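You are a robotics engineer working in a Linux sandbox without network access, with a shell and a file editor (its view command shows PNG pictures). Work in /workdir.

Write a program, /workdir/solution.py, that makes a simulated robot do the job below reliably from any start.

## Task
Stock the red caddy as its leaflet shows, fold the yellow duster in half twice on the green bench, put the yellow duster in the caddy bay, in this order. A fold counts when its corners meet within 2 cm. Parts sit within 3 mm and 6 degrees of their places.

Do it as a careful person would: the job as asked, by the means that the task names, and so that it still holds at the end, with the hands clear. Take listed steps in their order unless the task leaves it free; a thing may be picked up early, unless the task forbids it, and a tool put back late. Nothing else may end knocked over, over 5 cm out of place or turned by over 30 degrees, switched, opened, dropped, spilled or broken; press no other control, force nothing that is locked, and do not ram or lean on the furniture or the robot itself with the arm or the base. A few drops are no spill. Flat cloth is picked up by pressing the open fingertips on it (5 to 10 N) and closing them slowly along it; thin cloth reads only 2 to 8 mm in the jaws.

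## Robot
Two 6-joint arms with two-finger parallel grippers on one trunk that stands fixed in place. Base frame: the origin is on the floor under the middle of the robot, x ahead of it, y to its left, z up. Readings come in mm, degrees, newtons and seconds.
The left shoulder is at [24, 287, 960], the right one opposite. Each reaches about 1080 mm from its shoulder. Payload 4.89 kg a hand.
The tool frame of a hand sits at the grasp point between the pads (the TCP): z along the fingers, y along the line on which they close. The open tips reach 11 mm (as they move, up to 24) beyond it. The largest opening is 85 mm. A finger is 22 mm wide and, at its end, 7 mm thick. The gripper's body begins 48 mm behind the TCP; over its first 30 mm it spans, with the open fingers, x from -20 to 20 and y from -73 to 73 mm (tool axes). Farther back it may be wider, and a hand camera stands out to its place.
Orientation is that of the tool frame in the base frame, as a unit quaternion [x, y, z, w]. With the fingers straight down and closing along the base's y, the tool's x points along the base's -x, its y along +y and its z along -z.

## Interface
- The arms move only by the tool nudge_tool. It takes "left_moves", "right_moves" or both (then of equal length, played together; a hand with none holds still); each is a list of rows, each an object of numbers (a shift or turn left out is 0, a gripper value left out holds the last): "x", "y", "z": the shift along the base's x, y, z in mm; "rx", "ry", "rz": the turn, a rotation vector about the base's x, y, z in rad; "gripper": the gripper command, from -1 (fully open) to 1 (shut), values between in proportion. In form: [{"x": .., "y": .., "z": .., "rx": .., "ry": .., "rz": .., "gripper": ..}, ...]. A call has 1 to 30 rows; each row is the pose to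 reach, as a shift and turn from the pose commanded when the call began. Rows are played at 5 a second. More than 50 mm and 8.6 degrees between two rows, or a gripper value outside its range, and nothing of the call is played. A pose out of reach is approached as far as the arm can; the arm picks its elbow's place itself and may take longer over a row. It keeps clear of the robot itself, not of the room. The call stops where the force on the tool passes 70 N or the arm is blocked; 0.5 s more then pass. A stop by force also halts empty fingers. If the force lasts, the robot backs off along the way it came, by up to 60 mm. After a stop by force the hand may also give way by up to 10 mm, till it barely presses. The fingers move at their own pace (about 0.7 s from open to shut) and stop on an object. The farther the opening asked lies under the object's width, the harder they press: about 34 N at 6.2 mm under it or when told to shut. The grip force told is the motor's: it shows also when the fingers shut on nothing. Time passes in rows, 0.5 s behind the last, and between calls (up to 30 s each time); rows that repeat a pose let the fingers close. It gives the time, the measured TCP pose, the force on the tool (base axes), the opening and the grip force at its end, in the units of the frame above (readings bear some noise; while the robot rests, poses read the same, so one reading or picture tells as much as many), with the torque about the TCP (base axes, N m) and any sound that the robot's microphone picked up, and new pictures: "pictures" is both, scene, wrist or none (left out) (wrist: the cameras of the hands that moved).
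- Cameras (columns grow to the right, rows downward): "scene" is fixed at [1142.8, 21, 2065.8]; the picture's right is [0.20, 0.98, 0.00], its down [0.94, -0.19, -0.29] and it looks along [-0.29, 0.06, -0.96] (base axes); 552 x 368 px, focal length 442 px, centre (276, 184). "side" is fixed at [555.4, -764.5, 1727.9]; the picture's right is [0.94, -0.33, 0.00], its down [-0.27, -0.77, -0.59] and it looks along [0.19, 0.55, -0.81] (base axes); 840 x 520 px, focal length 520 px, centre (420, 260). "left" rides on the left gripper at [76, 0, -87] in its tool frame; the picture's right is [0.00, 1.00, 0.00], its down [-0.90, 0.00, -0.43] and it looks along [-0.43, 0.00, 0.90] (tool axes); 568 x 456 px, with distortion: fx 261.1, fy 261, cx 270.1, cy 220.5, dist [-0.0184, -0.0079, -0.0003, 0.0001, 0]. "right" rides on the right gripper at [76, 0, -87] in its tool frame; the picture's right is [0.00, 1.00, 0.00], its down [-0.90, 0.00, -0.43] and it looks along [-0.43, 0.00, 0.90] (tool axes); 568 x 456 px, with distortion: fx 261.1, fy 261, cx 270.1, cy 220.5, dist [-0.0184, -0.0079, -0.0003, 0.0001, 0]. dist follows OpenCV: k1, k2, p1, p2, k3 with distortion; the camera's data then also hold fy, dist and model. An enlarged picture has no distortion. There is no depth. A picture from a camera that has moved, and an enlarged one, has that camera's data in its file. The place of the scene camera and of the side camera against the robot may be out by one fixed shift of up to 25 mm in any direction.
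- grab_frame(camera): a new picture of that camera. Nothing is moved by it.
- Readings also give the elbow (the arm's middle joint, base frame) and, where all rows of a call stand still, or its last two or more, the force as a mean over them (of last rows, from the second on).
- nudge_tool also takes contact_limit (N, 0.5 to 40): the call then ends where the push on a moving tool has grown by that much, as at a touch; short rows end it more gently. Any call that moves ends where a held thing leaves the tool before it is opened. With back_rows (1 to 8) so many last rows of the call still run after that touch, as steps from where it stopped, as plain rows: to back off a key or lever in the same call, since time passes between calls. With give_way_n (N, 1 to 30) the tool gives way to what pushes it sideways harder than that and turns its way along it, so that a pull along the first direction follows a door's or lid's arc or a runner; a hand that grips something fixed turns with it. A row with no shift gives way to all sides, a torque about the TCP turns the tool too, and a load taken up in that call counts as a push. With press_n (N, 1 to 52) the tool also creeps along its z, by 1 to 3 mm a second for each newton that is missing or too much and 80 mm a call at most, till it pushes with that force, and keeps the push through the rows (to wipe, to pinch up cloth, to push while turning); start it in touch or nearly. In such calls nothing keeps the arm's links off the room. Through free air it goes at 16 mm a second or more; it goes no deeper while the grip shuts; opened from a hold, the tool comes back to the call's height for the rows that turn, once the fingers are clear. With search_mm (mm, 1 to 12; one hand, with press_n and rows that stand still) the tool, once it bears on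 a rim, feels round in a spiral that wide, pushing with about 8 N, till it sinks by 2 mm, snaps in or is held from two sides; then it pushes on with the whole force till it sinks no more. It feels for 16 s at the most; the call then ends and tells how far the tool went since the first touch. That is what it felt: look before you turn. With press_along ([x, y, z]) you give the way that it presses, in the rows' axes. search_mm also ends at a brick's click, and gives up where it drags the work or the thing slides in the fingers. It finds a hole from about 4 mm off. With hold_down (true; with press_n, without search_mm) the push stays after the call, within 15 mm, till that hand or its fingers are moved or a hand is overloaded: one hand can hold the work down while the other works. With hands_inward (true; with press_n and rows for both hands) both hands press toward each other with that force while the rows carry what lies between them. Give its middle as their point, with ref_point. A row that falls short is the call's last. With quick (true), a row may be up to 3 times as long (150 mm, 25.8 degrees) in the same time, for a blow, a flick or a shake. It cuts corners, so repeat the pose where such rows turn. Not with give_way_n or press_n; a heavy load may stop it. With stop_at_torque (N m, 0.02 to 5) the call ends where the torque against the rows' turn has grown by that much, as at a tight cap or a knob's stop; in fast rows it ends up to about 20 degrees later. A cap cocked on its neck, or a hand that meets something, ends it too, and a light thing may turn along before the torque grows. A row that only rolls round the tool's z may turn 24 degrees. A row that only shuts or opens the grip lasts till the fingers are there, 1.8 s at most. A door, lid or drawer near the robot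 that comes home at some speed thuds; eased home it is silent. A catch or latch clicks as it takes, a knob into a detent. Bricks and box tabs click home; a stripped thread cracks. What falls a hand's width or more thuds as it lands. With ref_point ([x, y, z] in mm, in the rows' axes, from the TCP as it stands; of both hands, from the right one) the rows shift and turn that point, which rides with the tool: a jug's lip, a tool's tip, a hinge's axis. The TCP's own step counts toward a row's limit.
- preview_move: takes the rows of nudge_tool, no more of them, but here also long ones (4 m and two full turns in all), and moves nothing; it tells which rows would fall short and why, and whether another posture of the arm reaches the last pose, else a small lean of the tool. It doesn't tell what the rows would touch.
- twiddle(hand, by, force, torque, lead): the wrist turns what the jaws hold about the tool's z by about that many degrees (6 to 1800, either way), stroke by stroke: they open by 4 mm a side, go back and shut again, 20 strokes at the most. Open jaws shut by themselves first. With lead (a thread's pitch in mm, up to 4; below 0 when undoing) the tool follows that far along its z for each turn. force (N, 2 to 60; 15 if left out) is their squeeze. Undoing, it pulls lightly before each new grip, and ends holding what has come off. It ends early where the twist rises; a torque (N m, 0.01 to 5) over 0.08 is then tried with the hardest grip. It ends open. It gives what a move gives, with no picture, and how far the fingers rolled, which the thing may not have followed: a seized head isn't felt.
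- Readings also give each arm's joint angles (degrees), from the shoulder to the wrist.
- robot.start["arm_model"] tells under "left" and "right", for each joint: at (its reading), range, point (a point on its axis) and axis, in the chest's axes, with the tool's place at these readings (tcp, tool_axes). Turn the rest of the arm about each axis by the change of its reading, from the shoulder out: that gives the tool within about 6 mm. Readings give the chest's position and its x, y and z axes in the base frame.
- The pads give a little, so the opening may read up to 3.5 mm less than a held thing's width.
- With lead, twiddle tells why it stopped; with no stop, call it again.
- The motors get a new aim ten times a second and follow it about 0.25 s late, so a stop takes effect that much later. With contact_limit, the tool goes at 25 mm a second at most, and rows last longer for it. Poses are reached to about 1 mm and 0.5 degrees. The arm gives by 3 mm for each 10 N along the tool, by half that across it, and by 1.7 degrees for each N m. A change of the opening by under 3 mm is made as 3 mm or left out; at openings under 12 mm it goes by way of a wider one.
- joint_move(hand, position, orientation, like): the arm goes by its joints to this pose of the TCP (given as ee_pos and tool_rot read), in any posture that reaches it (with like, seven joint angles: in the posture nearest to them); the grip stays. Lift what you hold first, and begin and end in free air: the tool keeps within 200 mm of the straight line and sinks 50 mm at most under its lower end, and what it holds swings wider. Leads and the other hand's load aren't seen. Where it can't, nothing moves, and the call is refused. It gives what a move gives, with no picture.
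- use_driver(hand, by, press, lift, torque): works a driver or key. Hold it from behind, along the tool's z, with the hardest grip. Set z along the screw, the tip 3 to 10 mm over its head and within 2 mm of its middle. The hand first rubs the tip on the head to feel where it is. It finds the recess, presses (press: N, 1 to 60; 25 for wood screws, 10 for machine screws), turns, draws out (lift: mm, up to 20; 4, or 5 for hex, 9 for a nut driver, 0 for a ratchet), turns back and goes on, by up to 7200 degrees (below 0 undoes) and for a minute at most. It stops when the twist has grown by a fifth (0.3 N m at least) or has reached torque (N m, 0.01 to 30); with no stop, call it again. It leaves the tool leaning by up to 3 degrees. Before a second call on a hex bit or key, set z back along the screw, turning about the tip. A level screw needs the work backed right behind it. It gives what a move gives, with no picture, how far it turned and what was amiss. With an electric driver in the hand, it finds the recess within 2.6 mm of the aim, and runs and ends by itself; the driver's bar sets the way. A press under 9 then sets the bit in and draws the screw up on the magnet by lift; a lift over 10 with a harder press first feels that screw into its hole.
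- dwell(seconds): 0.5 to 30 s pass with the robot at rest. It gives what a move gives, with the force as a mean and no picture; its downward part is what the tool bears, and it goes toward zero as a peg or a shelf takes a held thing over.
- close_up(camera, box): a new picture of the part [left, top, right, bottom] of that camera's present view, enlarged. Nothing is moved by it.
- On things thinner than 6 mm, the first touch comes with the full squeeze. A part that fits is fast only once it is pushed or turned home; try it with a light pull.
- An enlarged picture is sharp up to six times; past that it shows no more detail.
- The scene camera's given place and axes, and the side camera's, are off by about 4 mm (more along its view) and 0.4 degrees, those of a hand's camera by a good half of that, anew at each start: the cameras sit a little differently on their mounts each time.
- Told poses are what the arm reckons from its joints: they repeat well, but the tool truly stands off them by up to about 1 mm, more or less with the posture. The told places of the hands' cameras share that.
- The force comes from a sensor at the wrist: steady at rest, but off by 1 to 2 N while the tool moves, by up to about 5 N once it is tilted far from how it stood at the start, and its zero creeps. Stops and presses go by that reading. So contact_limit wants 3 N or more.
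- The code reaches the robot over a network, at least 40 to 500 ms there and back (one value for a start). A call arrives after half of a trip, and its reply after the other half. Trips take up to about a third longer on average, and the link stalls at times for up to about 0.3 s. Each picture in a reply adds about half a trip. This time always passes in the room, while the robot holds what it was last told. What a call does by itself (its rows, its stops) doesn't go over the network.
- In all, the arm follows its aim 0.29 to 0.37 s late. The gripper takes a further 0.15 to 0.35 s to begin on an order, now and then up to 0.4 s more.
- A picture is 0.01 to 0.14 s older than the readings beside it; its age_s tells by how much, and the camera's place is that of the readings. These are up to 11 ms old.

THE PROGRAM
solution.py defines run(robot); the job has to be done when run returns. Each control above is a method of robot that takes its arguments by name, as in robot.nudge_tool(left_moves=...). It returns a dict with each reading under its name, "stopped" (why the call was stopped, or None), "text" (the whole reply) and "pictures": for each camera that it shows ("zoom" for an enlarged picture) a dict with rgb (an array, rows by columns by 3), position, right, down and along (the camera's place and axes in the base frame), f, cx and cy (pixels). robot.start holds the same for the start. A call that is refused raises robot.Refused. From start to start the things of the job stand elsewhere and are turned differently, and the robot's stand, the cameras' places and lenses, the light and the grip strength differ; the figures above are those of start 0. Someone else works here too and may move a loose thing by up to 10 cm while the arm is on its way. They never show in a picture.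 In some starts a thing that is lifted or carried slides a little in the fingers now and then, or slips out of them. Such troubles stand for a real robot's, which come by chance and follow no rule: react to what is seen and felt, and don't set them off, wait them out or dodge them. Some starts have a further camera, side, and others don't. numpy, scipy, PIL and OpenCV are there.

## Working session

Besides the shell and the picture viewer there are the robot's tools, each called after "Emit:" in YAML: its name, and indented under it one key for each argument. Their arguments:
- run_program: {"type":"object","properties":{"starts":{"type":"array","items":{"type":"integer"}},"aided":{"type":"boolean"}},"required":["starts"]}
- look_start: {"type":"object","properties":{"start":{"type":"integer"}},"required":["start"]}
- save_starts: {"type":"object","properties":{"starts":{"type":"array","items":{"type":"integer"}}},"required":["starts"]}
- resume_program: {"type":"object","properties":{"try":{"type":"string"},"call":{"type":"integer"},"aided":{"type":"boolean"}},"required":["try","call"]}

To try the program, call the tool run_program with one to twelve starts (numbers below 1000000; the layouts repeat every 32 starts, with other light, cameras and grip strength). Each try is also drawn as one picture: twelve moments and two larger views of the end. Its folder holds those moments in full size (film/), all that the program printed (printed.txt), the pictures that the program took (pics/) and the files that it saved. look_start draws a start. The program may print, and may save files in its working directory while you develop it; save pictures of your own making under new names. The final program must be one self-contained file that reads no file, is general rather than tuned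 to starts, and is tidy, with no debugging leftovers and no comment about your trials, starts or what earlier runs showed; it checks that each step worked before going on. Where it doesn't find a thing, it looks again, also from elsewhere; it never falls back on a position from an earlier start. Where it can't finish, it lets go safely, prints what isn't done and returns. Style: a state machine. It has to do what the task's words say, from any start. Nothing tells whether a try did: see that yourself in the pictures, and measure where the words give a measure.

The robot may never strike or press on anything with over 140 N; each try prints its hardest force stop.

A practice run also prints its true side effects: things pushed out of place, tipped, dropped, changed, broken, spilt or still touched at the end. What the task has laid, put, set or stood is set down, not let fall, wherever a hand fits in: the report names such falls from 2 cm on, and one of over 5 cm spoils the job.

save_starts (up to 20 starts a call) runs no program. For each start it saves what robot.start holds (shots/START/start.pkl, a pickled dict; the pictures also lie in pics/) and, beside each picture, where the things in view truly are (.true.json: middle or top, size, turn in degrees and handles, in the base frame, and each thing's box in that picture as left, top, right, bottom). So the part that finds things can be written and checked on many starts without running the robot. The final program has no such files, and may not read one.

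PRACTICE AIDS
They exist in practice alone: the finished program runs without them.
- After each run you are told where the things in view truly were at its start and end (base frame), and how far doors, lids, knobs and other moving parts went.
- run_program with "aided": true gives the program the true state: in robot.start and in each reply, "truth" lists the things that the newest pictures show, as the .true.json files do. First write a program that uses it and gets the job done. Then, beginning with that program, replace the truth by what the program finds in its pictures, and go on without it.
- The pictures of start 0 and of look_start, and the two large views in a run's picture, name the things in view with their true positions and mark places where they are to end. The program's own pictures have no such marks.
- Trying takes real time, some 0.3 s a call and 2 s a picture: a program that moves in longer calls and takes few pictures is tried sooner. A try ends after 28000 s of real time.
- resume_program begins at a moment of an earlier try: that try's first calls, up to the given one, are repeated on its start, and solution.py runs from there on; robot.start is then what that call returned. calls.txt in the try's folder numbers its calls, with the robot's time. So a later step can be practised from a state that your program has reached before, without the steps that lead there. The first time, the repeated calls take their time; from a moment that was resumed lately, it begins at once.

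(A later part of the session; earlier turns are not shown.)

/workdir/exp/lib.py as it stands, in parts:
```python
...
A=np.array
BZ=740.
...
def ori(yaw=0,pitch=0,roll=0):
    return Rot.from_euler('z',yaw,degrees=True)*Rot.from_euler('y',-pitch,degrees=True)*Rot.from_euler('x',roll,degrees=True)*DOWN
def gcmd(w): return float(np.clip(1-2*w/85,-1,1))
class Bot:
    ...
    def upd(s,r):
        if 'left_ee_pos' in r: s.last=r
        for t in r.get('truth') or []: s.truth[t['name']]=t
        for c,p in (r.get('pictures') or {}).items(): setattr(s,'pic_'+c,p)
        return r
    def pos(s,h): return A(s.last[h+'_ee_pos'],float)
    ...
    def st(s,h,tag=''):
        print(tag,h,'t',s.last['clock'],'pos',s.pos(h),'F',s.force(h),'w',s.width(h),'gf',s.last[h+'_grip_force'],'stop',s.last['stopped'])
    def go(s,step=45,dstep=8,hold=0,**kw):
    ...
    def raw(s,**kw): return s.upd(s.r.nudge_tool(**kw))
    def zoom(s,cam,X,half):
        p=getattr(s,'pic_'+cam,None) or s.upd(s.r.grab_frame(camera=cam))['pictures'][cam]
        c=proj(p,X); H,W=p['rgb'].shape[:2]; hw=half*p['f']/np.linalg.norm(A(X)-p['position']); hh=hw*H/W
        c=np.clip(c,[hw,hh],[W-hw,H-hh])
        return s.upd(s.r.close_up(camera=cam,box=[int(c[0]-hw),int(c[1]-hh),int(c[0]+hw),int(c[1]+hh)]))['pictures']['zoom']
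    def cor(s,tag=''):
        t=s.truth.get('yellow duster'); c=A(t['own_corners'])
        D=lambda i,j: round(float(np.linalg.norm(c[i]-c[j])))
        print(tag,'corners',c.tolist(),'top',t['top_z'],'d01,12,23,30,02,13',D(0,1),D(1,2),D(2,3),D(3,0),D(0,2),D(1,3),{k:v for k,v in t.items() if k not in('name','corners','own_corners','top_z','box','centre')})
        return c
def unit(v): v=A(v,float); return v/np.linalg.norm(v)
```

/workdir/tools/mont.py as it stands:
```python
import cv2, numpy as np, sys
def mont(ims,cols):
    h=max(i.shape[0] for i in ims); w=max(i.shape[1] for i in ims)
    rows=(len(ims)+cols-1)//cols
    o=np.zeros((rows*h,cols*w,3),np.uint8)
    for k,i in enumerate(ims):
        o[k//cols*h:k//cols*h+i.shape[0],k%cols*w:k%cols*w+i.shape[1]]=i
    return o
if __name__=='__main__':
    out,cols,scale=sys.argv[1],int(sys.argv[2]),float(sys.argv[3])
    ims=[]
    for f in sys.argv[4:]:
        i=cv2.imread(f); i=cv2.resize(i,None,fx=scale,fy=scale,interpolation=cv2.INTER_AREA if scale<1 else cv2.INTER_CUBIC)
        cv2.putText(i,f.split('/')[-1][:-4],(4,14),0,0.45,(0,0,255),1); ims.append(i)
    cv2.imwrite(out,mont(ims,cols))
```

View /tmp/a.png

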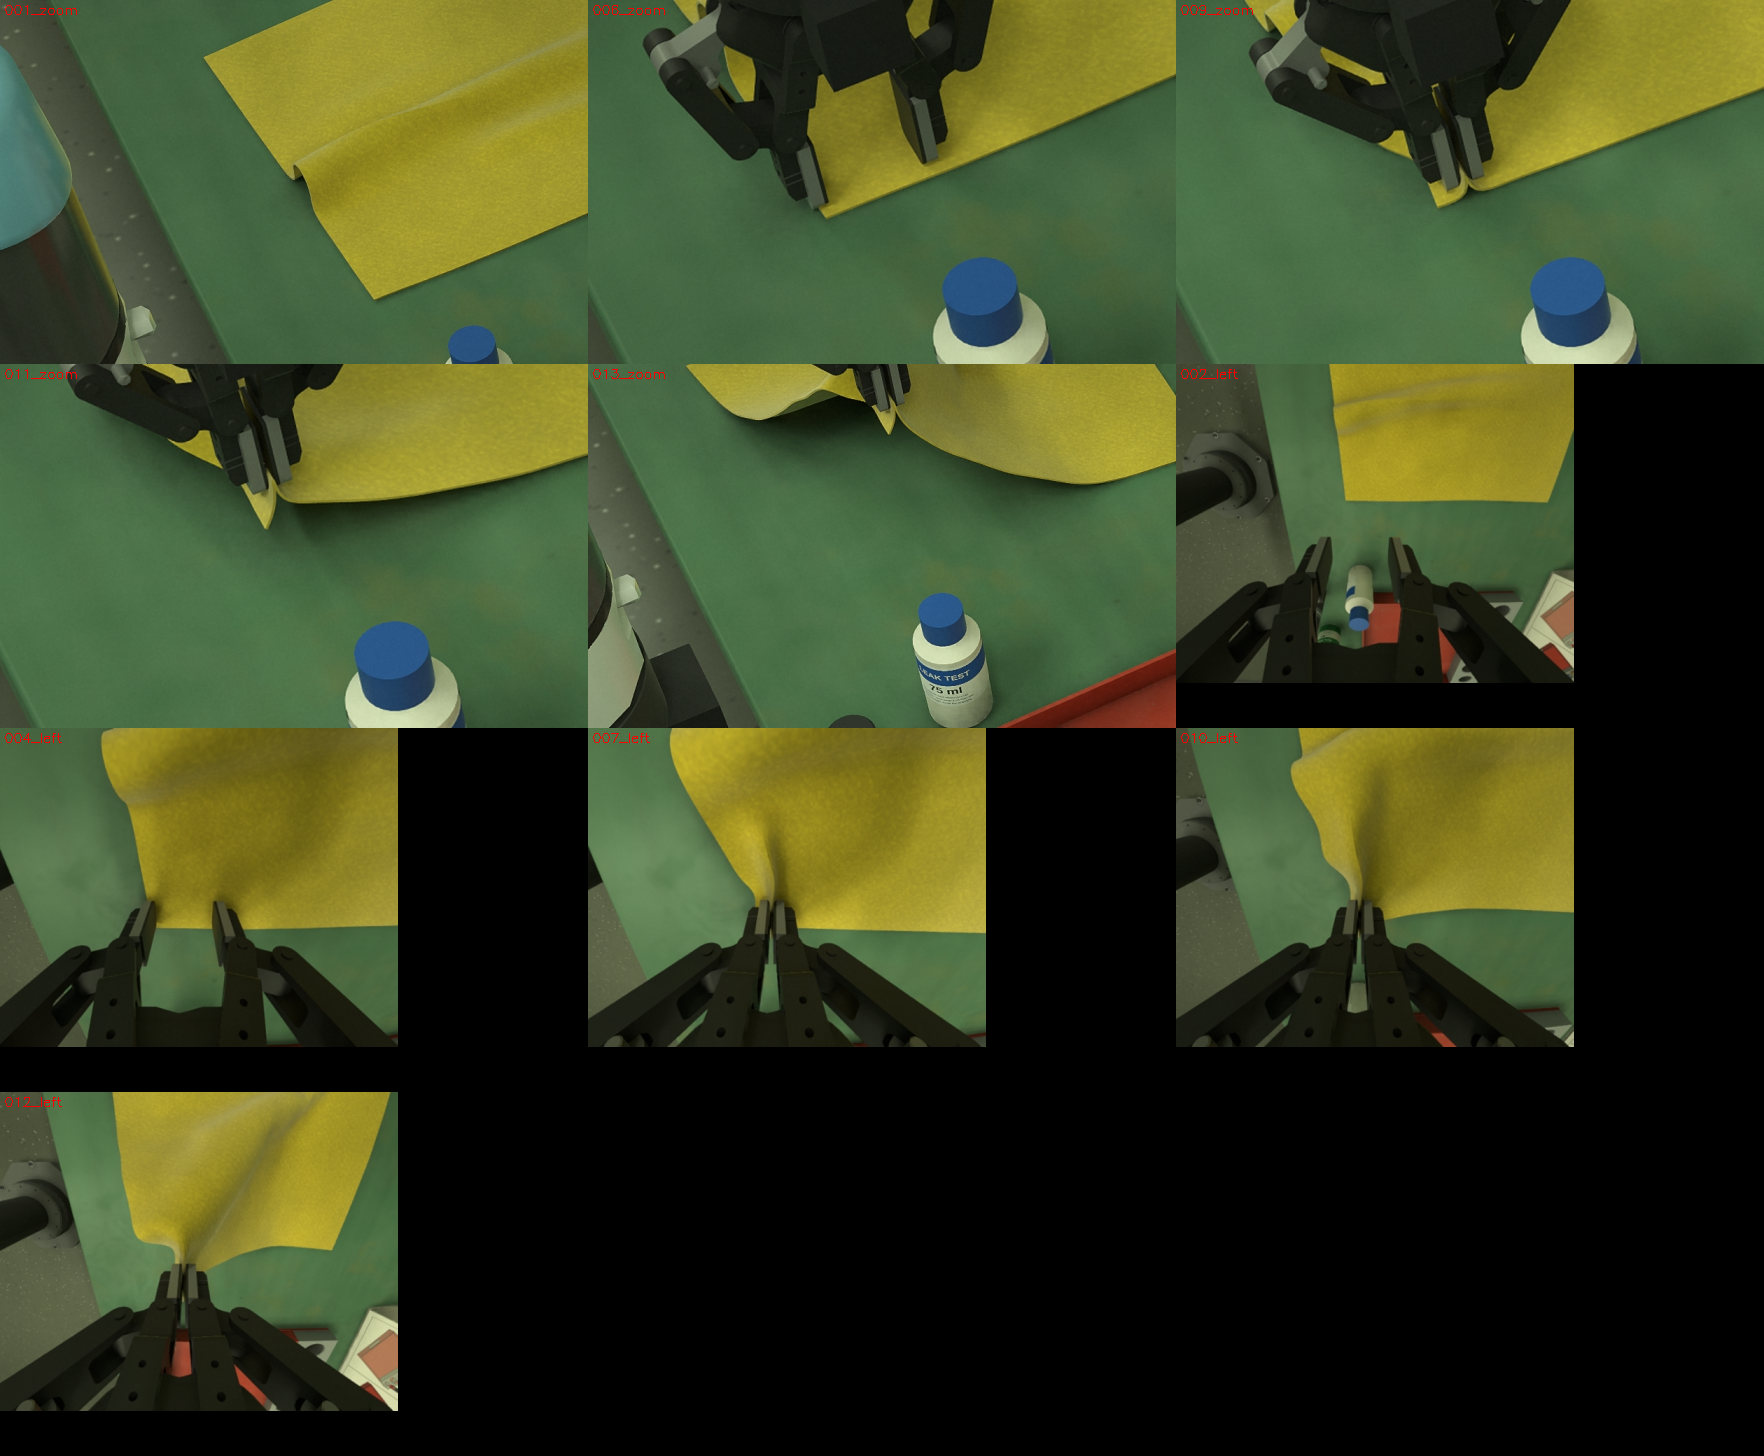

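```bash
cd /workdir; cat >> exp/lib.py <<'E'
def heading(v): return float(np.degrees(np.arctan2(v[1],v[0])))
def wrap(a,m=360): return (a+m/2)%m-m/2
def tilt(R,d,deg):
    # lean so that the fingers point along horizontal d by deg
    return Rot.from_rotvec(np.radians(deg)*np.cross([0,0,-1],unit([d[0],d[1],0])))*R
def tip_to_tcp(P,R,L=24): return A(P,float)-R.apply([0,0,L])
def pinch(b,h,P,R,w,n=7,rows=11,quiet=False):
    b.go(**{h:[((P[0],P[1],b.pos(h)[2]),R,w),((P[0],P[1],772),R,w)]})
    b.go(**{h:[((P[0],P[1],745),R,w)]},contact_limit=4,step=4)
    b.raw(**{h+'_moves':[dict(gripper=gcmd(x)) for x in [w,w]+list(np.linspace(w,0,rows))+[0,0]]},press_n=n); b.st(h,'pinched')
E
cat > exp/e2.py <<'E'
def run(robot):
    b=Bot(robot); c=b.cor(); t0=time.time(); h='left'
    M=(c[1]+c[2])/2; T=(c[0]+c[3])/2; mid=c.mean(0)
    u=unit(c[2]-c[1]); n=A([-u[1],u[0],0]); u2=unit(c[3]-c[0]); n2=A([-u2[1],u2[0],0])
    R=ori(heading(u)); R2=ori(heading(u2))
    P=M+n*22
    b.go(left=[((P[0],P[1],900),R,30)])
    pinch(b,h,P,R,30)
    E=T-n2*10
    def at(s,z,a):
        Rr=tilt(ori(heading(u)+(heading(u2)-heading(u))*s),-n2,a); X=P+(E-P)*s; X[2]=BZ+z
        return (tip_to_tcp(X,Rr),Rr)
    b.go(left=[at(0.03,25,-10),at(.15,65,-10),at(.3,105,0)],step=15); b.zoom('side',mid,260); b.cor()
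    b.go(left=[at(.5,135,15)],step=15); b.zoom('side',mid,260); b.cor()
    b.go(left=[at(.75,95,35)],step=15); b.zoom('side',mid,260); b.cor()
    b.go(left=[at(.9,50,45),at(1,18,50)],step=15,pictures='wrist'); b.zoom('side',mid,260); b.cor(); b.st(h)
    b.go(left=[(None,None,w) for w in (10,20,30,30)]); b.zoom('side',mid,260); b.cor()
    b.go(left=[at(1.15,50,50),at(1.15,150,30)],step=25,pictures='wrist'); b.zoom('side',mid,260); b.cor()
    print(time.time()-t0)
E
./mk exp/e2.py; cat > tools/show.sh <<'E'
#!/bin/bash
# show.sh cols scale glob...   (newest run)
cd /workdir; d=$(ls -d runs/* | tail -1); c=$1; s=$2; shift; shift; f=""
for g in "$@"; do f="$f $(ls $d/pics/$g.png 2>/dev/null)"; done
python3 tools/mont.py /tmp/a.png $c $s $f; echo $d
E
chmod +x tools/show.sh
```

```text
(no output)
```

Emit:
run_program:
  starts: [7]
  aided: true

```text
start 7: the program ran to its end; ended at 24 s after 16 calls; force stops 0; side effects: none; picture: runs/008_start7/film.png
truly, at the start (base frame, mm): oil dropper middle [682.0, -394.0, 791.0], turned 53.0 degrees; thread locker middle [803.0, -400.0, 775.0], turned -12.0 degrees; grease pot middle [644.0, -156.0, 767.0], turned -156.0 degrees; sealant stick middle [668.0, -246.0, 777.0], turned -62.0 degrees; leak tester middle [710.0, 5.0, 787.0], turned -36.0 degrees; graphite puffer middle [632.0, -39.0, 778.0], turned 117.0 degrees; yellow duster middle [828.0, 277.0, 742.0], its own corners [[671.0, 399.0, 741.0], [690.0, 140.0, 741.0], [984.0, 139.0, 741.0], [964.0, 434.0, 741.0]], 94% lying open; green bench top [946.0, 110.0, 740.0], turned -90.0 degrees; caddy bay top [823.0, -190.0, 744.0], turned -90.0 degrees
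truly, at the end (base frame, mm): oil dropper middle [682.0, -394.0, 791.0], turned 53.0 degrees; thread locker middle [803.0, -400.0, 775.0], turned -12.0 degrees; grease pot middle [644.0, -156.0, 767.0], turned -156.0 degrees; sealant stick middle [668.0, -246.0, 777.0], turned -62.0 degrees; leak tester middle [710.0, 5.0, 787.0], turned -36.0 degrees; graphite puffer middle [632.0, -39.0, 778.0], turned 117.0 degrees; yellow duster middle [822.0, 346.0, 745.0], its own corners [[671.0, 406.0, 741.0], [822.0, 285.0, 752.0], [872.0, 315.0, 745.0], [964.0, 425.0, 741.0]], 45% lying open; green bench top [946.0, 110.0, 740.0], turned -90.0 degrees; caddy bay top [823.0, -190.0, 744.0], turned -90.0 degrees
 corners [[671.0, 399.0, 741.0], [690.0, 140.0, 741.0], [984.0, 139.0, 741.0], [964.0, 434.0, 741.0]] top 770.0 d01,12,23,30,02,13 260 294 296 295 407 402 {'lies_open': 0.94}
   stopped: stopped in row 4 (left hand): the force on the tool changed by as much as was asked; the commanded pose now lies on the row's line, as far along as the tool got
pinched left t 8.9 pos [838.  161.6 766.4] F [1.1 0.4 6.3] w 7.1 gf 22.1 stop None
 corners [[671.0, 406.0, 741.0], [787.0, 176.0, 741.0], [856.0, 204.0, 753.0], [964.0, 425.0, 741.0]] top 851.0 d01,12,23,30,02,13 258 75 246 294 274 305 {'lies_open': 0.69}
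 corners [[671.0, 406.0, 741.0], [824.0, 273.0, 753.0], [849.0, 255.0, 788.0], [964.0, 425.0, 741.0]] top 885.0 d01,12,23,30,02,13 203 47 211 294 238 207 {'lies_open': 0.51}
 corners [[671.0, 406.0, 741.0], [824.0, 264.0, 745.0], [859.0, 302.0, 754.0], [964.0, 425.0, 741.0]] top 843.0 d01,12,23,30,02,13 209 52 162 294 215 213 {'lies_open': 0.48}
 corners [[671.0, 406.0, 741.0], [822.0, 285.0, 752.0], [872.0, 315.0, 745.0], [964.0, 425.0, 741.0]] top 770.0 d01,12,23,30,02,13 194 59 143 294 221 200 {'lies_open': 0.45}
 left t 18.8 pos [816.4 424.4 772.8] F [-2.2  0.1  2.4] w 2.3 gf 5.2 stop None
 corners [[671.0, 406.0, 741.0], [822.0, 285.0, 752.0], [872.0, 315.0, 745.0], [964.0, 425.0, 741.0]] top 770.0 d01,12,23,30,02,13 194 59 143 294 221 200 {'lies_open': 0.45}
 corners [[671.0, 406.0, 741.0], [822.0, 285.0, 752.0], [872.0, 315.0, 745.0], [964.0, 425.0, 741.0]] top 770.0 d01,12,23,30,02,13 194 59 143 294 221 200 {'lies_open': 0.45}
45.14522671699524
```

```bash
cd /workdir; tools/show.sh 3 0.6 '*zoom' '0[1-9]*left'
```

```text
runs/008_start7
```

View /tmp/a.png

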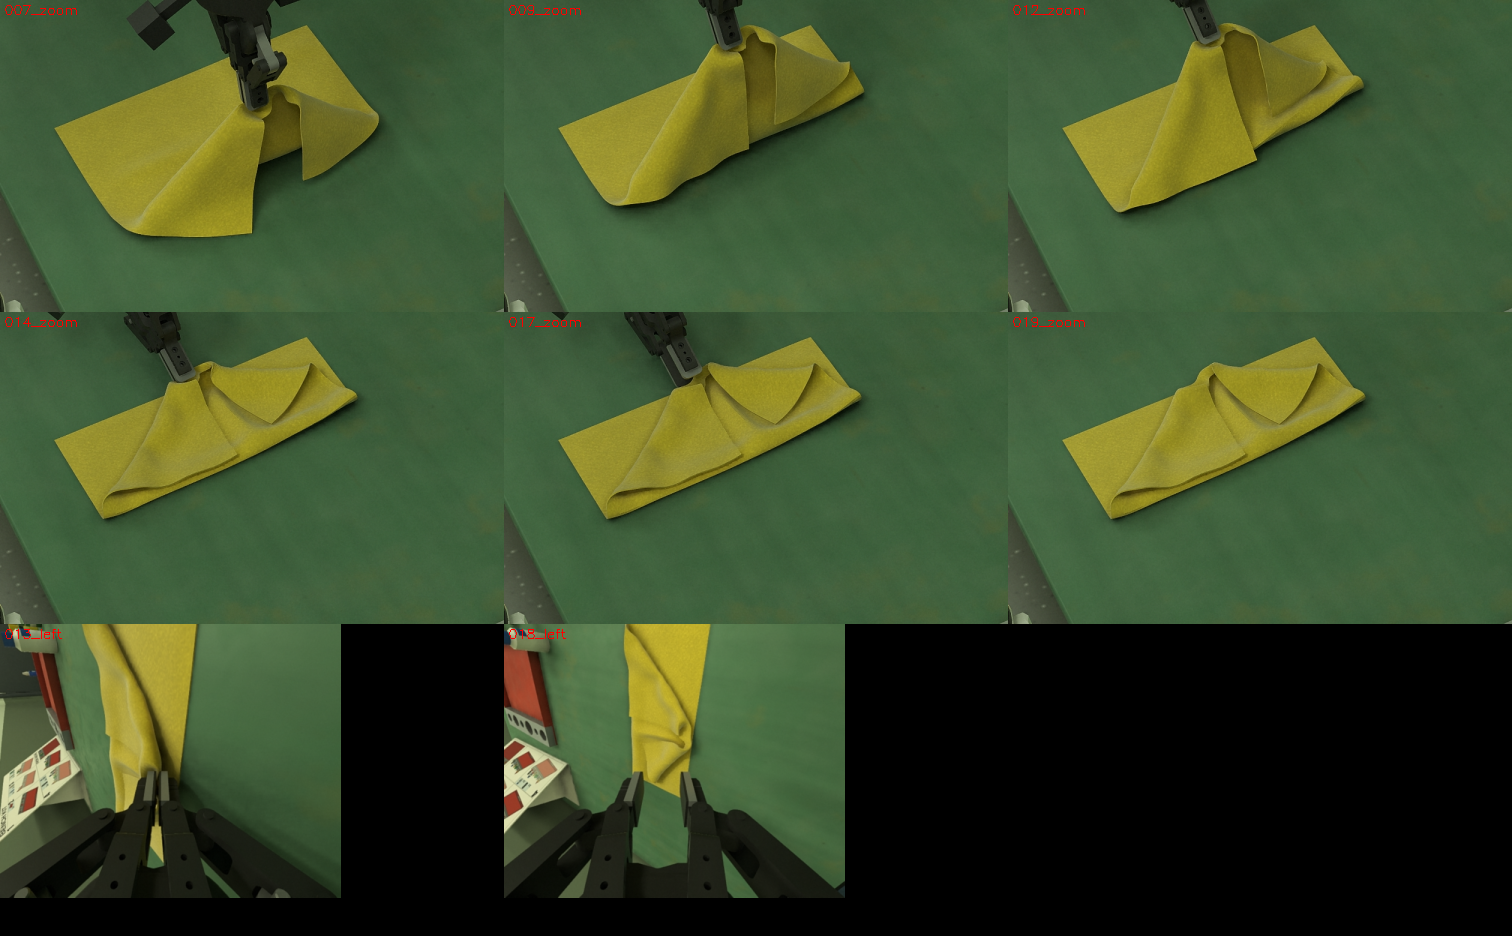

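```bash
cd /workdir; cat >> exp/lib.py <<'E'
SH={'left':A([60,420,960.]),'right':A([60,-420,960.])}
def stretch(h,p,R):
    z=R.apply([0,0,1]); W=A(p,float)-242*z-SH[h]; d=-134 if h=='left' else 134
    q=np.arctan2(W[1],W[0])-np.arcsin(d/np.hypot(W[0],W[1])); e=A([np.cos(q),np.sin(q),0]); n=A([-e[1],e[0],0])
    a=unit(np.cross(z,n)); J=W-100*a
    return float(np.hypot(J@e,J[2]))
def P3(P,z): return A([P[0],P[1],BZ+z])
def pinch2(b,P,R,w,n=7,rows=9,z0=60):
    hs=list(P)
    b.go(**{h:[(P3(P[h],max(z0,b.pos(h)[2]-BZ)),R[h],w),(P3(P[h],z0),R[h],w),(P3(P[h],32),R[h],w)] for h in hs})
    b.raw(**{h+'_moves':[dict(gripper=gcmd(x)) for x in [w]*5] for h in hs},press_n=n)
    for h in hs: b.st(h,'touch')
    b.raw(**{h+'_moves':[dict(gripper=gcmd(x)) for x in list(np.linspace(w,0,rows))+[0,0]] for h in hs},press_n=n)
    for h in hs: b.st(h,'pinched')
E
cat > exp/e3.py <<'E'
def run(robot):
    b=Bot(robot); c=b.cor(); t0=time.time(); mid=c.mean(0)
    front=b.truth['green bench']['top'][0]-340; yc=b.truth['caddy bay']['top'][1]
    uL=unit(c[3]-c[0]); uR=unit(c[2]-c[1]); 
    nl=lambda u:A([-u[1],u[0],0])
    a,ins=20,13
    P={'left':c[0]+uL*a-nl(uL)*ins,'right':c[1]+uR*a+nl(uR)*ins}
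    R={'left':ori(heading(uL)+90),'right':ori(heading(uR)-90)}
    b.go(**{h:[(P3(P[h],200),R[h],30)] for h in P})
    pinch2(b,P,R,30); b.zoom('side',mid-[100,0,0],260)
    W=296-2*ins-2
    def pose(M,hd,z,t=0,W=W):
        u=A([np.cos(np.radians(hd)),np.sin(np.radians(hd)),0]); o={}
        for h,s in (('left',1),('right',-1)):
            Rr=tilt(ori(hd+90*s),-u,t); o[h]=(tip_to_tcp(P3(A(M[:2])+s*W/2*nl(u)[:2],z),Rr),Rr)
        return o
    def go(ps,**k): b.go(**{h:[p[h] for p in ps] for h in P},**k)
    M=(P['left']+P['right'])/2; hd=heading(uL+uR)
    go([pose(M,hd,30,W=np.linalg.norm(P['left']-P['right'])),pose(M,hd,45)],step=12); b.zoom('side',mid-[100,0,0],260); b.cor()
    Y=yc+150+45+150; xf=front+200
    go([pose([(M[0]+xf-260)/2-30,Y],0,45),pose([xf-260,Y],0,45)],step=20,pictures='both'); b.zoom('side',mid-[100,0,0],260); c=b.cor()
    v=unit(c[3]-c[2]); u=-nl(v); hd=heading(u); T=(c[2]+c[3])/2
    print(hd,T,[stretch(h,*pose(T,hd,10)[h]) for h in P])
    go([pose(T-u*230,hd,80),pose(T-u*150,hd,135)],step=15); b.zoom('side',mid-[100,0,0],260); b.cor()
    go([pose(T-u*80,hd,80)],step=15,pictures='wrist'); b.zoom('side',mid-[100,0,0],260); b.cor()
    go([pose(T-u*25,hd,25)],step=10,pictures='wrist'); b.zoom('side',T-[50,0,0],200); b.cor()
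    for h in P: b.st(h)
    b.go(**{h:[(None,None,w) for w in (10,20,30,40,40)] for h in P}); b.zoom('side',T-[50,0,0],200); b.cor()
    go([pose(T-u*20,hd,60),pose(T-u*20,hd,160)],step=25,pictures='wrist'); b.zoom('side',T-[50,0,0],200); b.cor()
    print(time.time()-t0)
E
./mk exp/e3.py
```

```text
(no output)
```

Emit:
run_program:
  starts: [7]
  aided: true

```text
start 7: the program ran to its end; ended at 34 s after 19 calls; force stops 0; side effects: none; picture: runs/009_start7/film.png
truly, at the start (base frame, mm): oil dropper middle [682.0, -394.0, 791.0], turned 53.0 degrees; thread locker middle [803.0, -400.0, 775.0], turned -12.0 degrees; grease pot middle [644.0, -156.0, 767.0], turned -156.0 degrees; sealant stick middle [668.0, -246.0, 777.0], turned -62.0 degrees; leak tester middle [710.0, 5.0, 787.0], turned -36.0 degrees; graphite puffer middle [632.0, -39.0, 778.0], turned 117.0 degrees; yellow duster middle [828.0, 277.0, 742.0], its own corners [[671.0, 399.0, 741.0], [690.0, 140.0, 741.0], [984.0, 139.0, 741.0], [964.0, 434.0, 741.0]], 94% lying open; green bench top [946.0, 110.0, 740.0], turned -90.0 degrees; caddy bay top [823.0, -190.0, 744.0], turned -90.0 degrees
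truly, at the end (base frame, mm): oil dropper middle [682.0, -394.0, 791.0], turned 53.0 degrees; thread locker middle [803.0, -400.0, 775.0], turned -12.0 degrees; grease pot middle [644.0, -156.0, 767.0], turned -156.0 degrees; sealant stick middle [668.0, -246.0, 777.0], turned -62.0 degrees; leak tester middle [679.0, -21.0, 760.0], turned 85.0 degrees; graphite puffer middle [625.0, -49.0, 778.0], turned 118.0 degrees; yellow duster middle [712.0, 108.0, 746.0], its own corners [[570.0, 113.0, 703.0], [763.0, 3.0, 751.0], [807.0, -13.0, 741.0], [788.0, 282.0, 741.0]], 59% lying open; green bench top [946.0, 110.0, 740.0], turned -90.0 degrees; caddy bay top [823.0, -190.0, 744.0], turned -90.0 degrees; red caddy middle [856.0, -190.0, 753.0], turned -90.0 degrees; caddy leaflet middle [1166.0, -195.0, 873.0], turned -85.0 degrees
 corners [[671.0, 399.0, 741.0], [690.0, 140.0, 741.0], [984.0, 139.0, 741.0], [964.0, 434.0, 741.0]] top 770.0 d01,12,23,30,02,13 260 294 296 295 407 402 {'lies_open': 0.94}
touch left t 9.1 pos [693.4 387.9 765. ] F [-1.8  0.  10.3] w 30.4 gf 1.8 stop None
touch right t 9.1 pos [709.9 152.9 765. ] F [-1.3 -0.8  8.8] w 30.4 gf 0.6 stop None
pinched left t 12.7 pos [693.2 387.9 765.5] F [-1.4  2.1  5.9] w 0.0 gf 27.1 stop None
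pinched right t 12.7 pos [710.5 153.5 765.7] F [-0.3  1.   7.1] w 8.5 gf 20.5 stop None
   stopped: stopped in row 4 (left hand): the held thing left the tool; the commanded pose is now the measured one
 corners [[673.0, 408.0, 741.0], [703.0, 156.0, 746.0], [975.0, 135.0, 741.0], [962.0, 432.0, 741.0]] top 771.0 d01,12,23,30,02,13 254 273 297 290 407 379 {'lies_open': 0.94}
 corners [[550.0, 277.0, 691.0], [542.0, 25.0, 766.0], [805.0, -13.0, 756.0], [823.0, 282.0, 741.0]] top 790.0 d01,12,23,30,02,13 263 266 296 278 392 382 {'lies_open': 0.88}
-3.4916846990204715 [814.  134.5 748.5] [667.8330692146434, 747.8827118711907]
 corners [[541.0, 168.0, 701.0], [652.0, 15.0, 856.0], [806.0, -14.0, 747.0], [797.0, 283.0, 741.0]] top 880.0 d01,12,23,30,02,13 244 191 297 283 325 326 {'lies_open': 0.65}
 corners [[569.0, 134.0, 692.0], [720.0, 15.0, 823.0], [807.0, -14.0, 748.0], [792.0, 282.0, 741.0]] top 843.0 d01,12,23,30,02,13 233 118 296 272 286 288 {'lies_open': 0.59}
 corners [[568.0, 114.0, 704.0], [764.0, 11.0, 744.0], [806.0, -14.0, 741.0], [788.0, 282.0, 741.0]] top 786.0 d01,12,23,30,02,13 225 49 297 279 273 272 {'lies_open': 0.59}
 left t 26.6 pos [797.6 269.3 788.2] F [ 0.2  0.6 -0.2] w 0.0 gf 27.4 stop None
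 right t 26.6 pos [777.8   1.5 773.9] F [-1.1 -0.1  4.9] w 2.1 gf 33.5 stop None
 corners [[570.0, 113.0, 703.0], [762.0, 3.0, 750.0], [807.0, -13.0, 741.0], [788.0, 282.0, 741.0]] top 787.0 d01,12,23,30,02,13 226 49 296 278 271 280 {'lies_open': 0.59}
 corners [[570.0, 113.0, 703.0], [763.0, 3.0, 751.0], [807.0, -13.0, 741.0], [788.0, 282.0, 741.0]] top 787.0 d01,12,23,30,02,13 227 48 296 278 271 280 {'lies_open': 0.59}
66.15995788574219
```

```bash
cd /workdir; tools/show.sh 4 0.5 '*zoom' '0[1-9]*left' '0[1-9]*right'
```

```text
runs/009_start7
```

View /tmp/a.png

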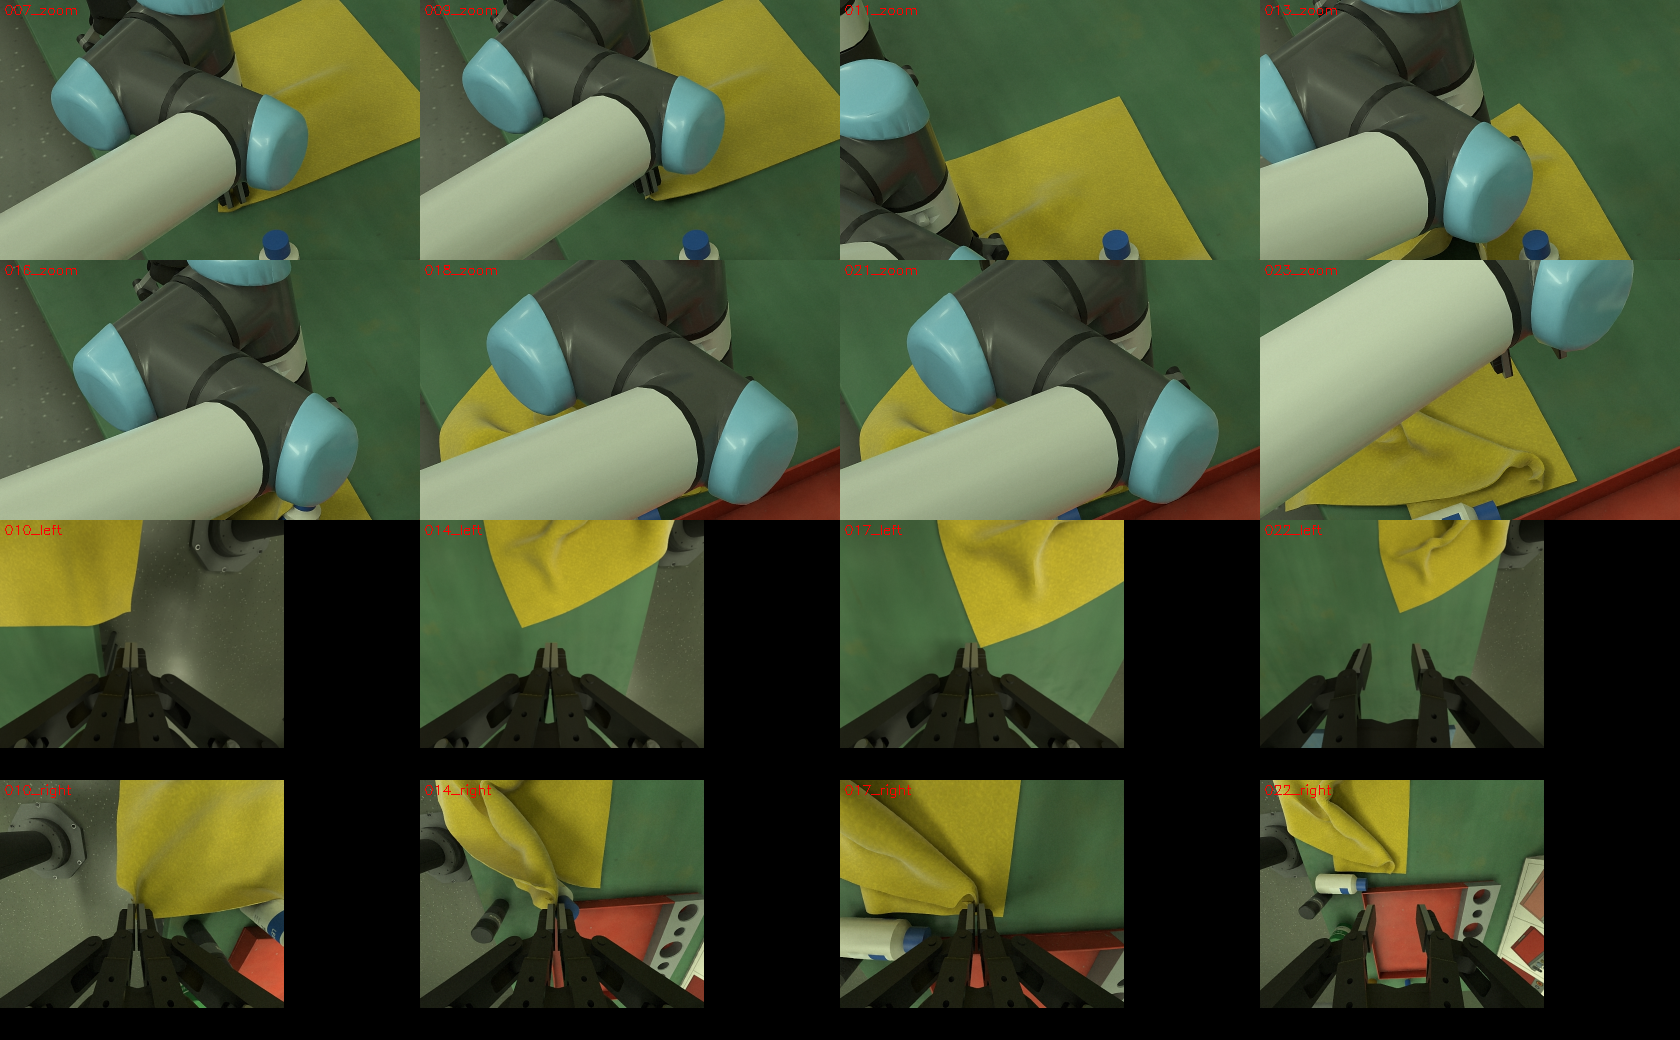

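```bash
cd /workdir; cat >> exp/lib.py <<'E'
nl=lambda u:A([-u[1],u[0],0])
def tipzoom(b,h,half=75):
    return b.upd(b.r.close_up(camera=h,box=[270-half,int(275-half*.8),270+half,int(275+half*.8)]))
E
cat > exp/e4.py <<'E'
def run(robot):
    b=Bot(robot); c=b.cor(); t0=time.time()
    hs=('left','right')
    first=True
    for (w,a,ins,n,rows) in [(30,20,13,7,9),(40,25,13,7,11),(40,25,13,5,11),(40,25,13,10,11),(40,14,13,7,11),(50,32,13,7,13),(30,24,13,7,15),(40,28,18,7,6)]:
        b.upd(robot.grab_frame(camera='scene')); c=b.cor()
        uL=unit((c[3]-c[0])*[1,1,0]); uR=unit((c[2]-c[1])*[1,1,0]); 
        P={'left':c[0]+uL*a-nl(uL)*ins,'right':c[1]+uR*a+nl(uR)*ins}
        R={'left':ori(heading(uL)+90),'right':ori(heading(uR)-90)}
        if first: b.go(**{h:[(P3(P[h],200),R[h],w)] for h in P}); first=False
        print('====',w,a,ins,n,rows)
        pinch2(b,P,R,w,n,rows,z0=45)
        b.go(**{h:[(b.pos(h)+[0,0,12],)] for h in P},step=6)
        for h in P: b.st(h,'up'); tipzoom(b,h)
        b.go(**{h:[(b.pos(h)-[0,0,8],),(None,None,30),(None,None,50),(None,None,50),(b.pos(h)+[0,0,20],)] for h in P},step=10)
    print(time.time()-t0)
E
./mk exp/e4.py
```

```text
(no output)
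```

Emit:
run_program:
  starts: [7]
  aided: true

```text
start 7: the program ran to its end; ended at 139 s after 65 calls; force stops 0; side effects: none; picture: runs/010_start7/film.png
truly, at the start (base frame, mm): oil dropper middle [682.0, -394.0, 791.0], turned 53.0 degrees; thread locker middle [803.0, -400.0, 775.0], turned -12.0 degrees; grease pot middle [644.0, -156.0, 767.0], turned -156.0 degrees; sealant stick middle [668.0, -246.0, 777.0], turned -62.0 degrees; leak tester middle [710.0, 5.0, 787.0], turned -36.0 degrees; graphite puffer middle [632.0, -39.0, 778.0], turned 117.0 degrees; yellow duster middle [828.0, 277.0, 742.0], its own corners [[671.0, 399.0, 741.0], [690.0, 140.0, 741.0], [984.0, 139.0, 741.0], [964.0, 434.0, 741.0]], 94% lying open; green bench top [946.0, 110.0, 740.0], turned -90.0 degrees; caddy bay top [823.0, -190.0, 744.0], turned -90.0 degrees
truly, at the end (base frame, mm): oil dropper middle [682.0, -394.0, 791.0], turned 53.0 degrees; thread locker middle [803.0, -400.0, 775.0], turned -12.0 degrees; grease pot middle [644.0, -156.0, 767.0], turned -156.0 degrees; sealant stick middle [668.0, -246.0, 777.0], turned -62.0 degrees; leak tester middle [710.0, 5.0, 787.0], turned -36.0 degrees; graphite puffer middle [632.0, -39.0, 778.0], turned 117.0 degrees; yellow duster middle [745.0, 274.0, 742.0], its own corners [[612.0, 405.0, 741.0], [652.0, 116.0, 741.0], [901.0, 141.0, 741.0], [865.0, 437.0, 741.0]], 86% lying open; green bench top [946.0, 110.0, 740.0], turned -90.0 degrees; caddy bay top [823.0, -190.0, 744.0], turned -90.0 degrees; red caddy middle [856.0, -190.0, 753.0], turned -90.0 degrees
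7.3] w 41.2 gf 0.8 stop None
pinched left t 88.5 pos [659.1 401.  765.6] F [-0.2  1.   7. ] w 2.8 gf 34.4 stop None
pinched right t 88.5 pos [663.4 135.3 765.5] F [0.3 0.9 7.1] w 2.3 gf 16.7 stop None
up left t 89.8 pos [659.  401.1 774.4] F [ 0.1  1.1 -0.3] w 2.8 gf 34.1 stop None
up right t 89.8 pos [663.1 135.  772.6] F [-0.1  0.5 -0.7] w 2.3 gf 15.8 stop None
 corners [[631.0, 411.0, 741.0], [644.0, 120.0, 746.0], [927.0, 136.0, 741.0], [906.0, 433.0, 741.0]] top 756.0 d01,12,23,30,02,13 291 283 298 276 404 408 {'lies_open': 0.96}
==== 50 32 13 7 13
touch left t 96.7 pos [663.6 401.  762.6] F [-1.6 -0.8  8.4] w 50.4 gf 1.1 stop None
touch right t 96.7 pos [676.  134.5 762.3] F [-0.6 -0.9  8.4] w 50.8 gf 1.1 stop None
pinched left t 105.8 pos [664.3 400.7 765.9] F [ 0.8 -1.6  6.8] w 3.2 gf 33.9 stop None
pinched right t 105.8 pos [676.3 134.9 765.7] F [0.8 1.2 7.2] w 2.8 gf 13.8 stop None
up left t 107.0 pos [663.6 400.9 774.6] F [0.8 0.1 0.2] w 3.2 gf 33.5 stop None
up right t 107.0 pos [675.1 134.4 774.1] F [ 0.1  0.4 -0.3] w 2.8 gf 14.0 stop None
 corners [[623.0, 407.0, 741.0], [656.0, 115.0, 743.0], [909.0, 134.0, 741.0], [886.0, 430.0, 741.0]] top 764.0 d01,12,23,30,02,13 294 254 297 264 395 390 {'lies_open': 0.89}
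==== 30 24 13 7 15
touch left t 114.2 pos [647.8 395.9 765.4] F [-0.5  0.2  8.3] w 30.4 gf 0.5 stop None
touch right t 114.2 pos [679.6 130.5 764.9] F [-1.6 -0.7  7.7] w 29.7 gf 0.3 stop None
pinched left t 120.8 pos [648.4 395.8 765.8] F [-0.6  0.3  7.1] w 2.8 gf 34.0 stop None
pinched right t 120.8 pos [679.5 130.7 765.4] F [0.3 1.3 6.4] w 2.3 gf 33.7 stop None
up left t 122.0 pos [648.4 395.6 774.4] F [ 0.3  0.2 -0.3] w 2.8 gf 33.9 stop None
up right t 122.0 pos [678.9 130.2 773.3] F [0.2 0.3 0.2] w 2.3 gf 33.8 stop None
 corners [[615.0, 404.0, 741.0], [654.0, 113.0, 743.0], [910.0, 145.0, 741.0], [866.0, 440.0, 741.0]] top 762.0 d01,12,23,30,02,13 294 258 298 254 393 390 {'lies_open': 0.87}
==== 40 28 18 7 6
touch left t 129.2 pos [644.9 390.6 764. ] F [-1.4  0.3  9.5] w 40.0 gf 1.1 stop None
touch right t 129.2 pos [680.6 134.2 764.1] F [-0.5 -1.   7.9] w 40.7 gf 1.6 stop None
pinched left t 134.5 pos [645.3 390.1 765.8] F [ 1.3 -0.2  6.2] w 2.8 gf 26.5 stop None
pinched right t 134.5 pos [680.3 134.2 765.7] F [0.  0.9 6.8] w 2.3 gf 31.0 stop None
up left t 135.7 pos [644.6 390.3 775.1] F [-0.9 -0.1 -0.4] w 2.8 gf 26.3 stop None
up right t 135.7 pos [680.  134.4 773.9] F [ 0.5  0.5 -0.4] w 2.3 gf 30.9 stop None
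241.71871089935303
```

```bash
cd /workdir; tools/show.sh 4 0.6 '*zoom'; cat $(ls -d runs/* | tail -1)/printed.txt | cut -c1-150 | head -30
```

```text
runs/010_start7
 corners [[671.0, 399.0, 741.0], [690.0, 140.0, 741.0], [984.0, 139.0, 741.0], [964.0, 434.0, 741.0]] top 770.0 d01,12,23,30,02,13 260 294 296 295 407
 corners [[671.0, 399.0, 741.0], [690.0, 140.0, 741.0], [984.0, 139.0, 741.0], [964.0, 434.0, 741.0]] top 770.0 d01,12,23,30,02,13 260 294 296 295 407
==== 30 20 13 7 9
touch left t 7.5 pos [693.3 388.  764.9] F [-2.2  0.2 10.2] w 30.8 gf 1.3 stop None
touch right t 7.5 pos [710.6 153.8 764.9] F [-1.7 -0.8  7.6] w 30.4 gf 0.0 stop None
pinched left t 15.7 pos [693.4 387.9 765.6] F [-2.1 -0.6  6.1] w 0.7 gf 1.5 stop None
pinched right t 15.7 pos [710.3 153.9 765.4] F [-1.1 -0.6  6.4] w 0.0 gf 2.3 stop None
   stopped: stopped in row 2 (left hand): the held thing left the tool; the commanded pose is now the measured one
up left t 16.8 pos [692.8 388.4 773.9] F [-0.2  0.7 -0.6] w 0.5 gf 0.1 stop stopped in row 2 (left hand): the held thing left the tool; the commanded 
up right t 16.8 pos [710.4 153.8 772.1] F [ 0.   0.3 -1. ] w 0.0 gf 0.0 stop stopped in row 2 (left hand): the held thing left the tool; the commanded
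 corners [[668.0, 410.0, 741.0], [671.0, 131.0, 741.0], [969.0, 131.0, 741.0], [958.0, 429.0, 741.0]] top 759.0 d01,12,23,30,02,13 279 298 298 291 410
==== 40 25 13 7 11
touch left t 24.0 pos [694.4 398.5 764. ] F [-1.3  0.1  9.8] w 40.7 gf 1.5 stop None
touch right t 24.0 pos [696.3 144.1 763.8] F [-0.7 -0.7  7.3] w 40.0 gf 0.2 stop None
pinched left t 34.2 pos [694.3 398.7 765.9] F [ 1.  -0.3  6. ] w 2.8 gf 12.4 stop None
pinched right t 34.2 pos [696.5 144.1 765.6] F [0.8 0.9 8.4] w 2.8 gf 11.4 stop None
up left t 35.4 pos [693.9 398.5 774.6] F [-0.8  0.  -1. ] w 2.8 gf 12.2 stop None
up right t 35.4 pos [696.1 143.6 773. ] F [0.3 0.7 0. ] w 2.8 gf 11.8 stop None
 corners [[662.0, 414.0, 741.0], [671.0, 122.0, 741.0], [951.0, 128.0, 741.0], [944.0, 426.0, 741.0]] top 754.0 d01,12,23,30,02,13 292 280 298 282 407
==== 40 25 13 5 11
touch left t 42.2 pos [687.6 402.2 764.4] F [-0.4  0.3  2.9] w 40.0 gf 0.0 stop None
touch right t 42.2 pos [696.3 135.9 763.7] F [-0.2  0.2  4. ] w 40.7 gf 0.3 stop None
pinched left t 52.6 pos [688.  402.4 765.7] F [-1.3  0.5  4.8] w 2.3 gf 16.5 stop None
pinched right t 52.6 pos [696.2 135.9 765.5] F [-0.8 -0.5  5.4] w 2.3 gf 21.2 stop None
up left t 53.8 pos [687.7 402.5 774.9] F [-0.2  0.5 -0.2] w 2.3 gf 16.2 stop None
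up right t 53.8 pos [695.6 135.3 775.5] F [ 0.   0.3 -0.6] w 2.3 gf 21.3 stop None
 corners [[655.0, 415.0, 741.0], [660.0, 122.0, 741.0], [948.0, 134.0, 741.0], [930.0, 432.0, 741.0]] top 754.0 d01,12,23,30,02,13 293 288 299 276 406
==== 40 25 13 10 11
touch left t 62.0 pos [681.3 403.5 764.1] F [-1.6  0.5 11.2] w 40.0 gf 1.8 stop None
touch right t 62.0 pos [684.8 136.4 763.8] F [-0.2 -1.4 12. ] w 38.4 gf 1.1 stop None
```

View /tmp/a.png

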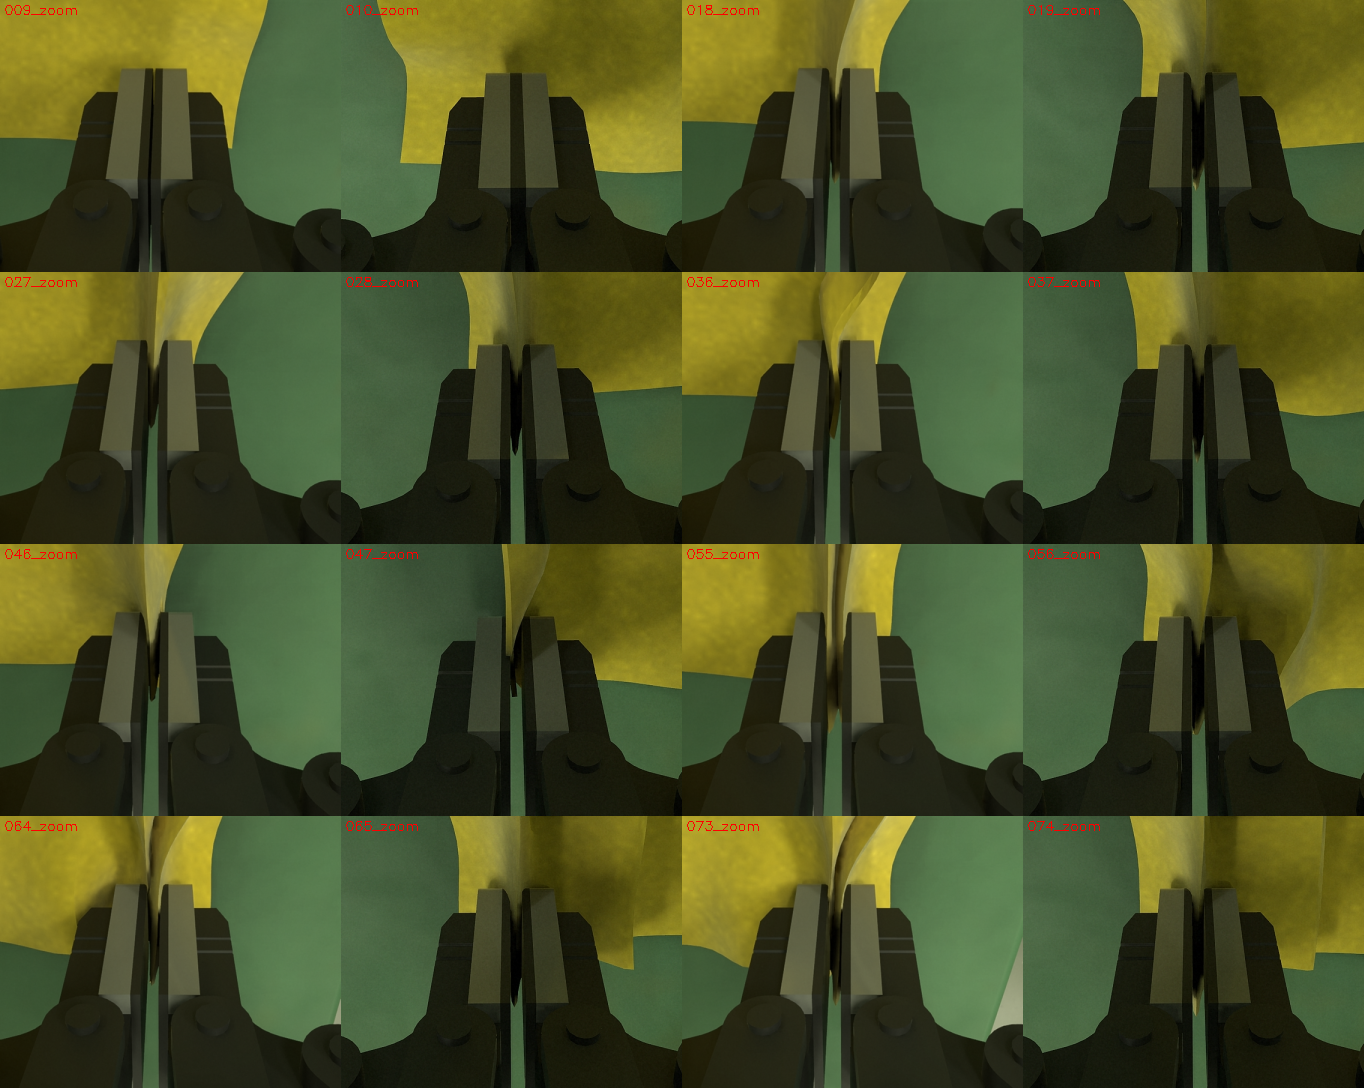

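```bash
cd /workdir; cat >> exp/lib.py <<'E'
CAM=A([76,0,-87.])
def cam_pose(C,R): return (A(C,float)-R.apply(CAM),R)
def orif(yaw,pitch,spin): return ori(yaw,pitch)*Rot.from_euler('z',spin,degrees=True)
E
cat > exp/e5.py <<'E'
def run(robot):
    b=Bot(robot); h='right'
    print(b.truth.keys())
    for nm in ['sealant stick','oil dropper','grease pot','graphite puffer','leak tester','thread locker']:
        c=A(b.truth[nm]['centre'])
        hd={'oil dropper':45,'thread locker':-20}.get(nm,0)
        R=ori(hd,20); C=P3(c,140)-170*A([np.cos(np.radians(hd)),np.sin(np.radians(hd)),0])
        p,_=cam_pose(C,R)
        b.go(right=[((p[0],p[1],930),R),(p+[0,0,20],R)],pictures='wrist'); b.zoom(h,c,85)
        b.go(right=[((p[0],p[1],930),R)])
    R=ori(0,25); b.go(right=[((900,-240,900),R)],pictures='wrist')
    for y in (-160,-320): b.zoom(h,(964,y,766),110)
    # gripper seen by the other hand
    b.go(right=[((600,-100,1000),ori(0,0))],left=[((600,150,1100),ori(0,0))])
    b.go(left=[cam_pose((600,180,1100),ori(-90,50))],pictures='wrist'); b.zoom('left',(600,-100,1080),170)
    b.go(right=[((600,-100,1000),ori(90,0))],pictures='both'); b.zoom('left',(600,-100,1080),170)
    b.go(right=[((600,-100,1000),ori(90,0),30)],hold=4,pictures='both'); b.zoom('left',(600,-100,1080),170); b.zoom('left',(600,-100,1020),70)
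    b.go(right=[((600,-100,1000),ori(-90,0),30)],hold=4,pictures='both'); b.zoom('left',(600,-100,1080),170)
E
./mk exp/e5.py
```

```text
(no output)
```

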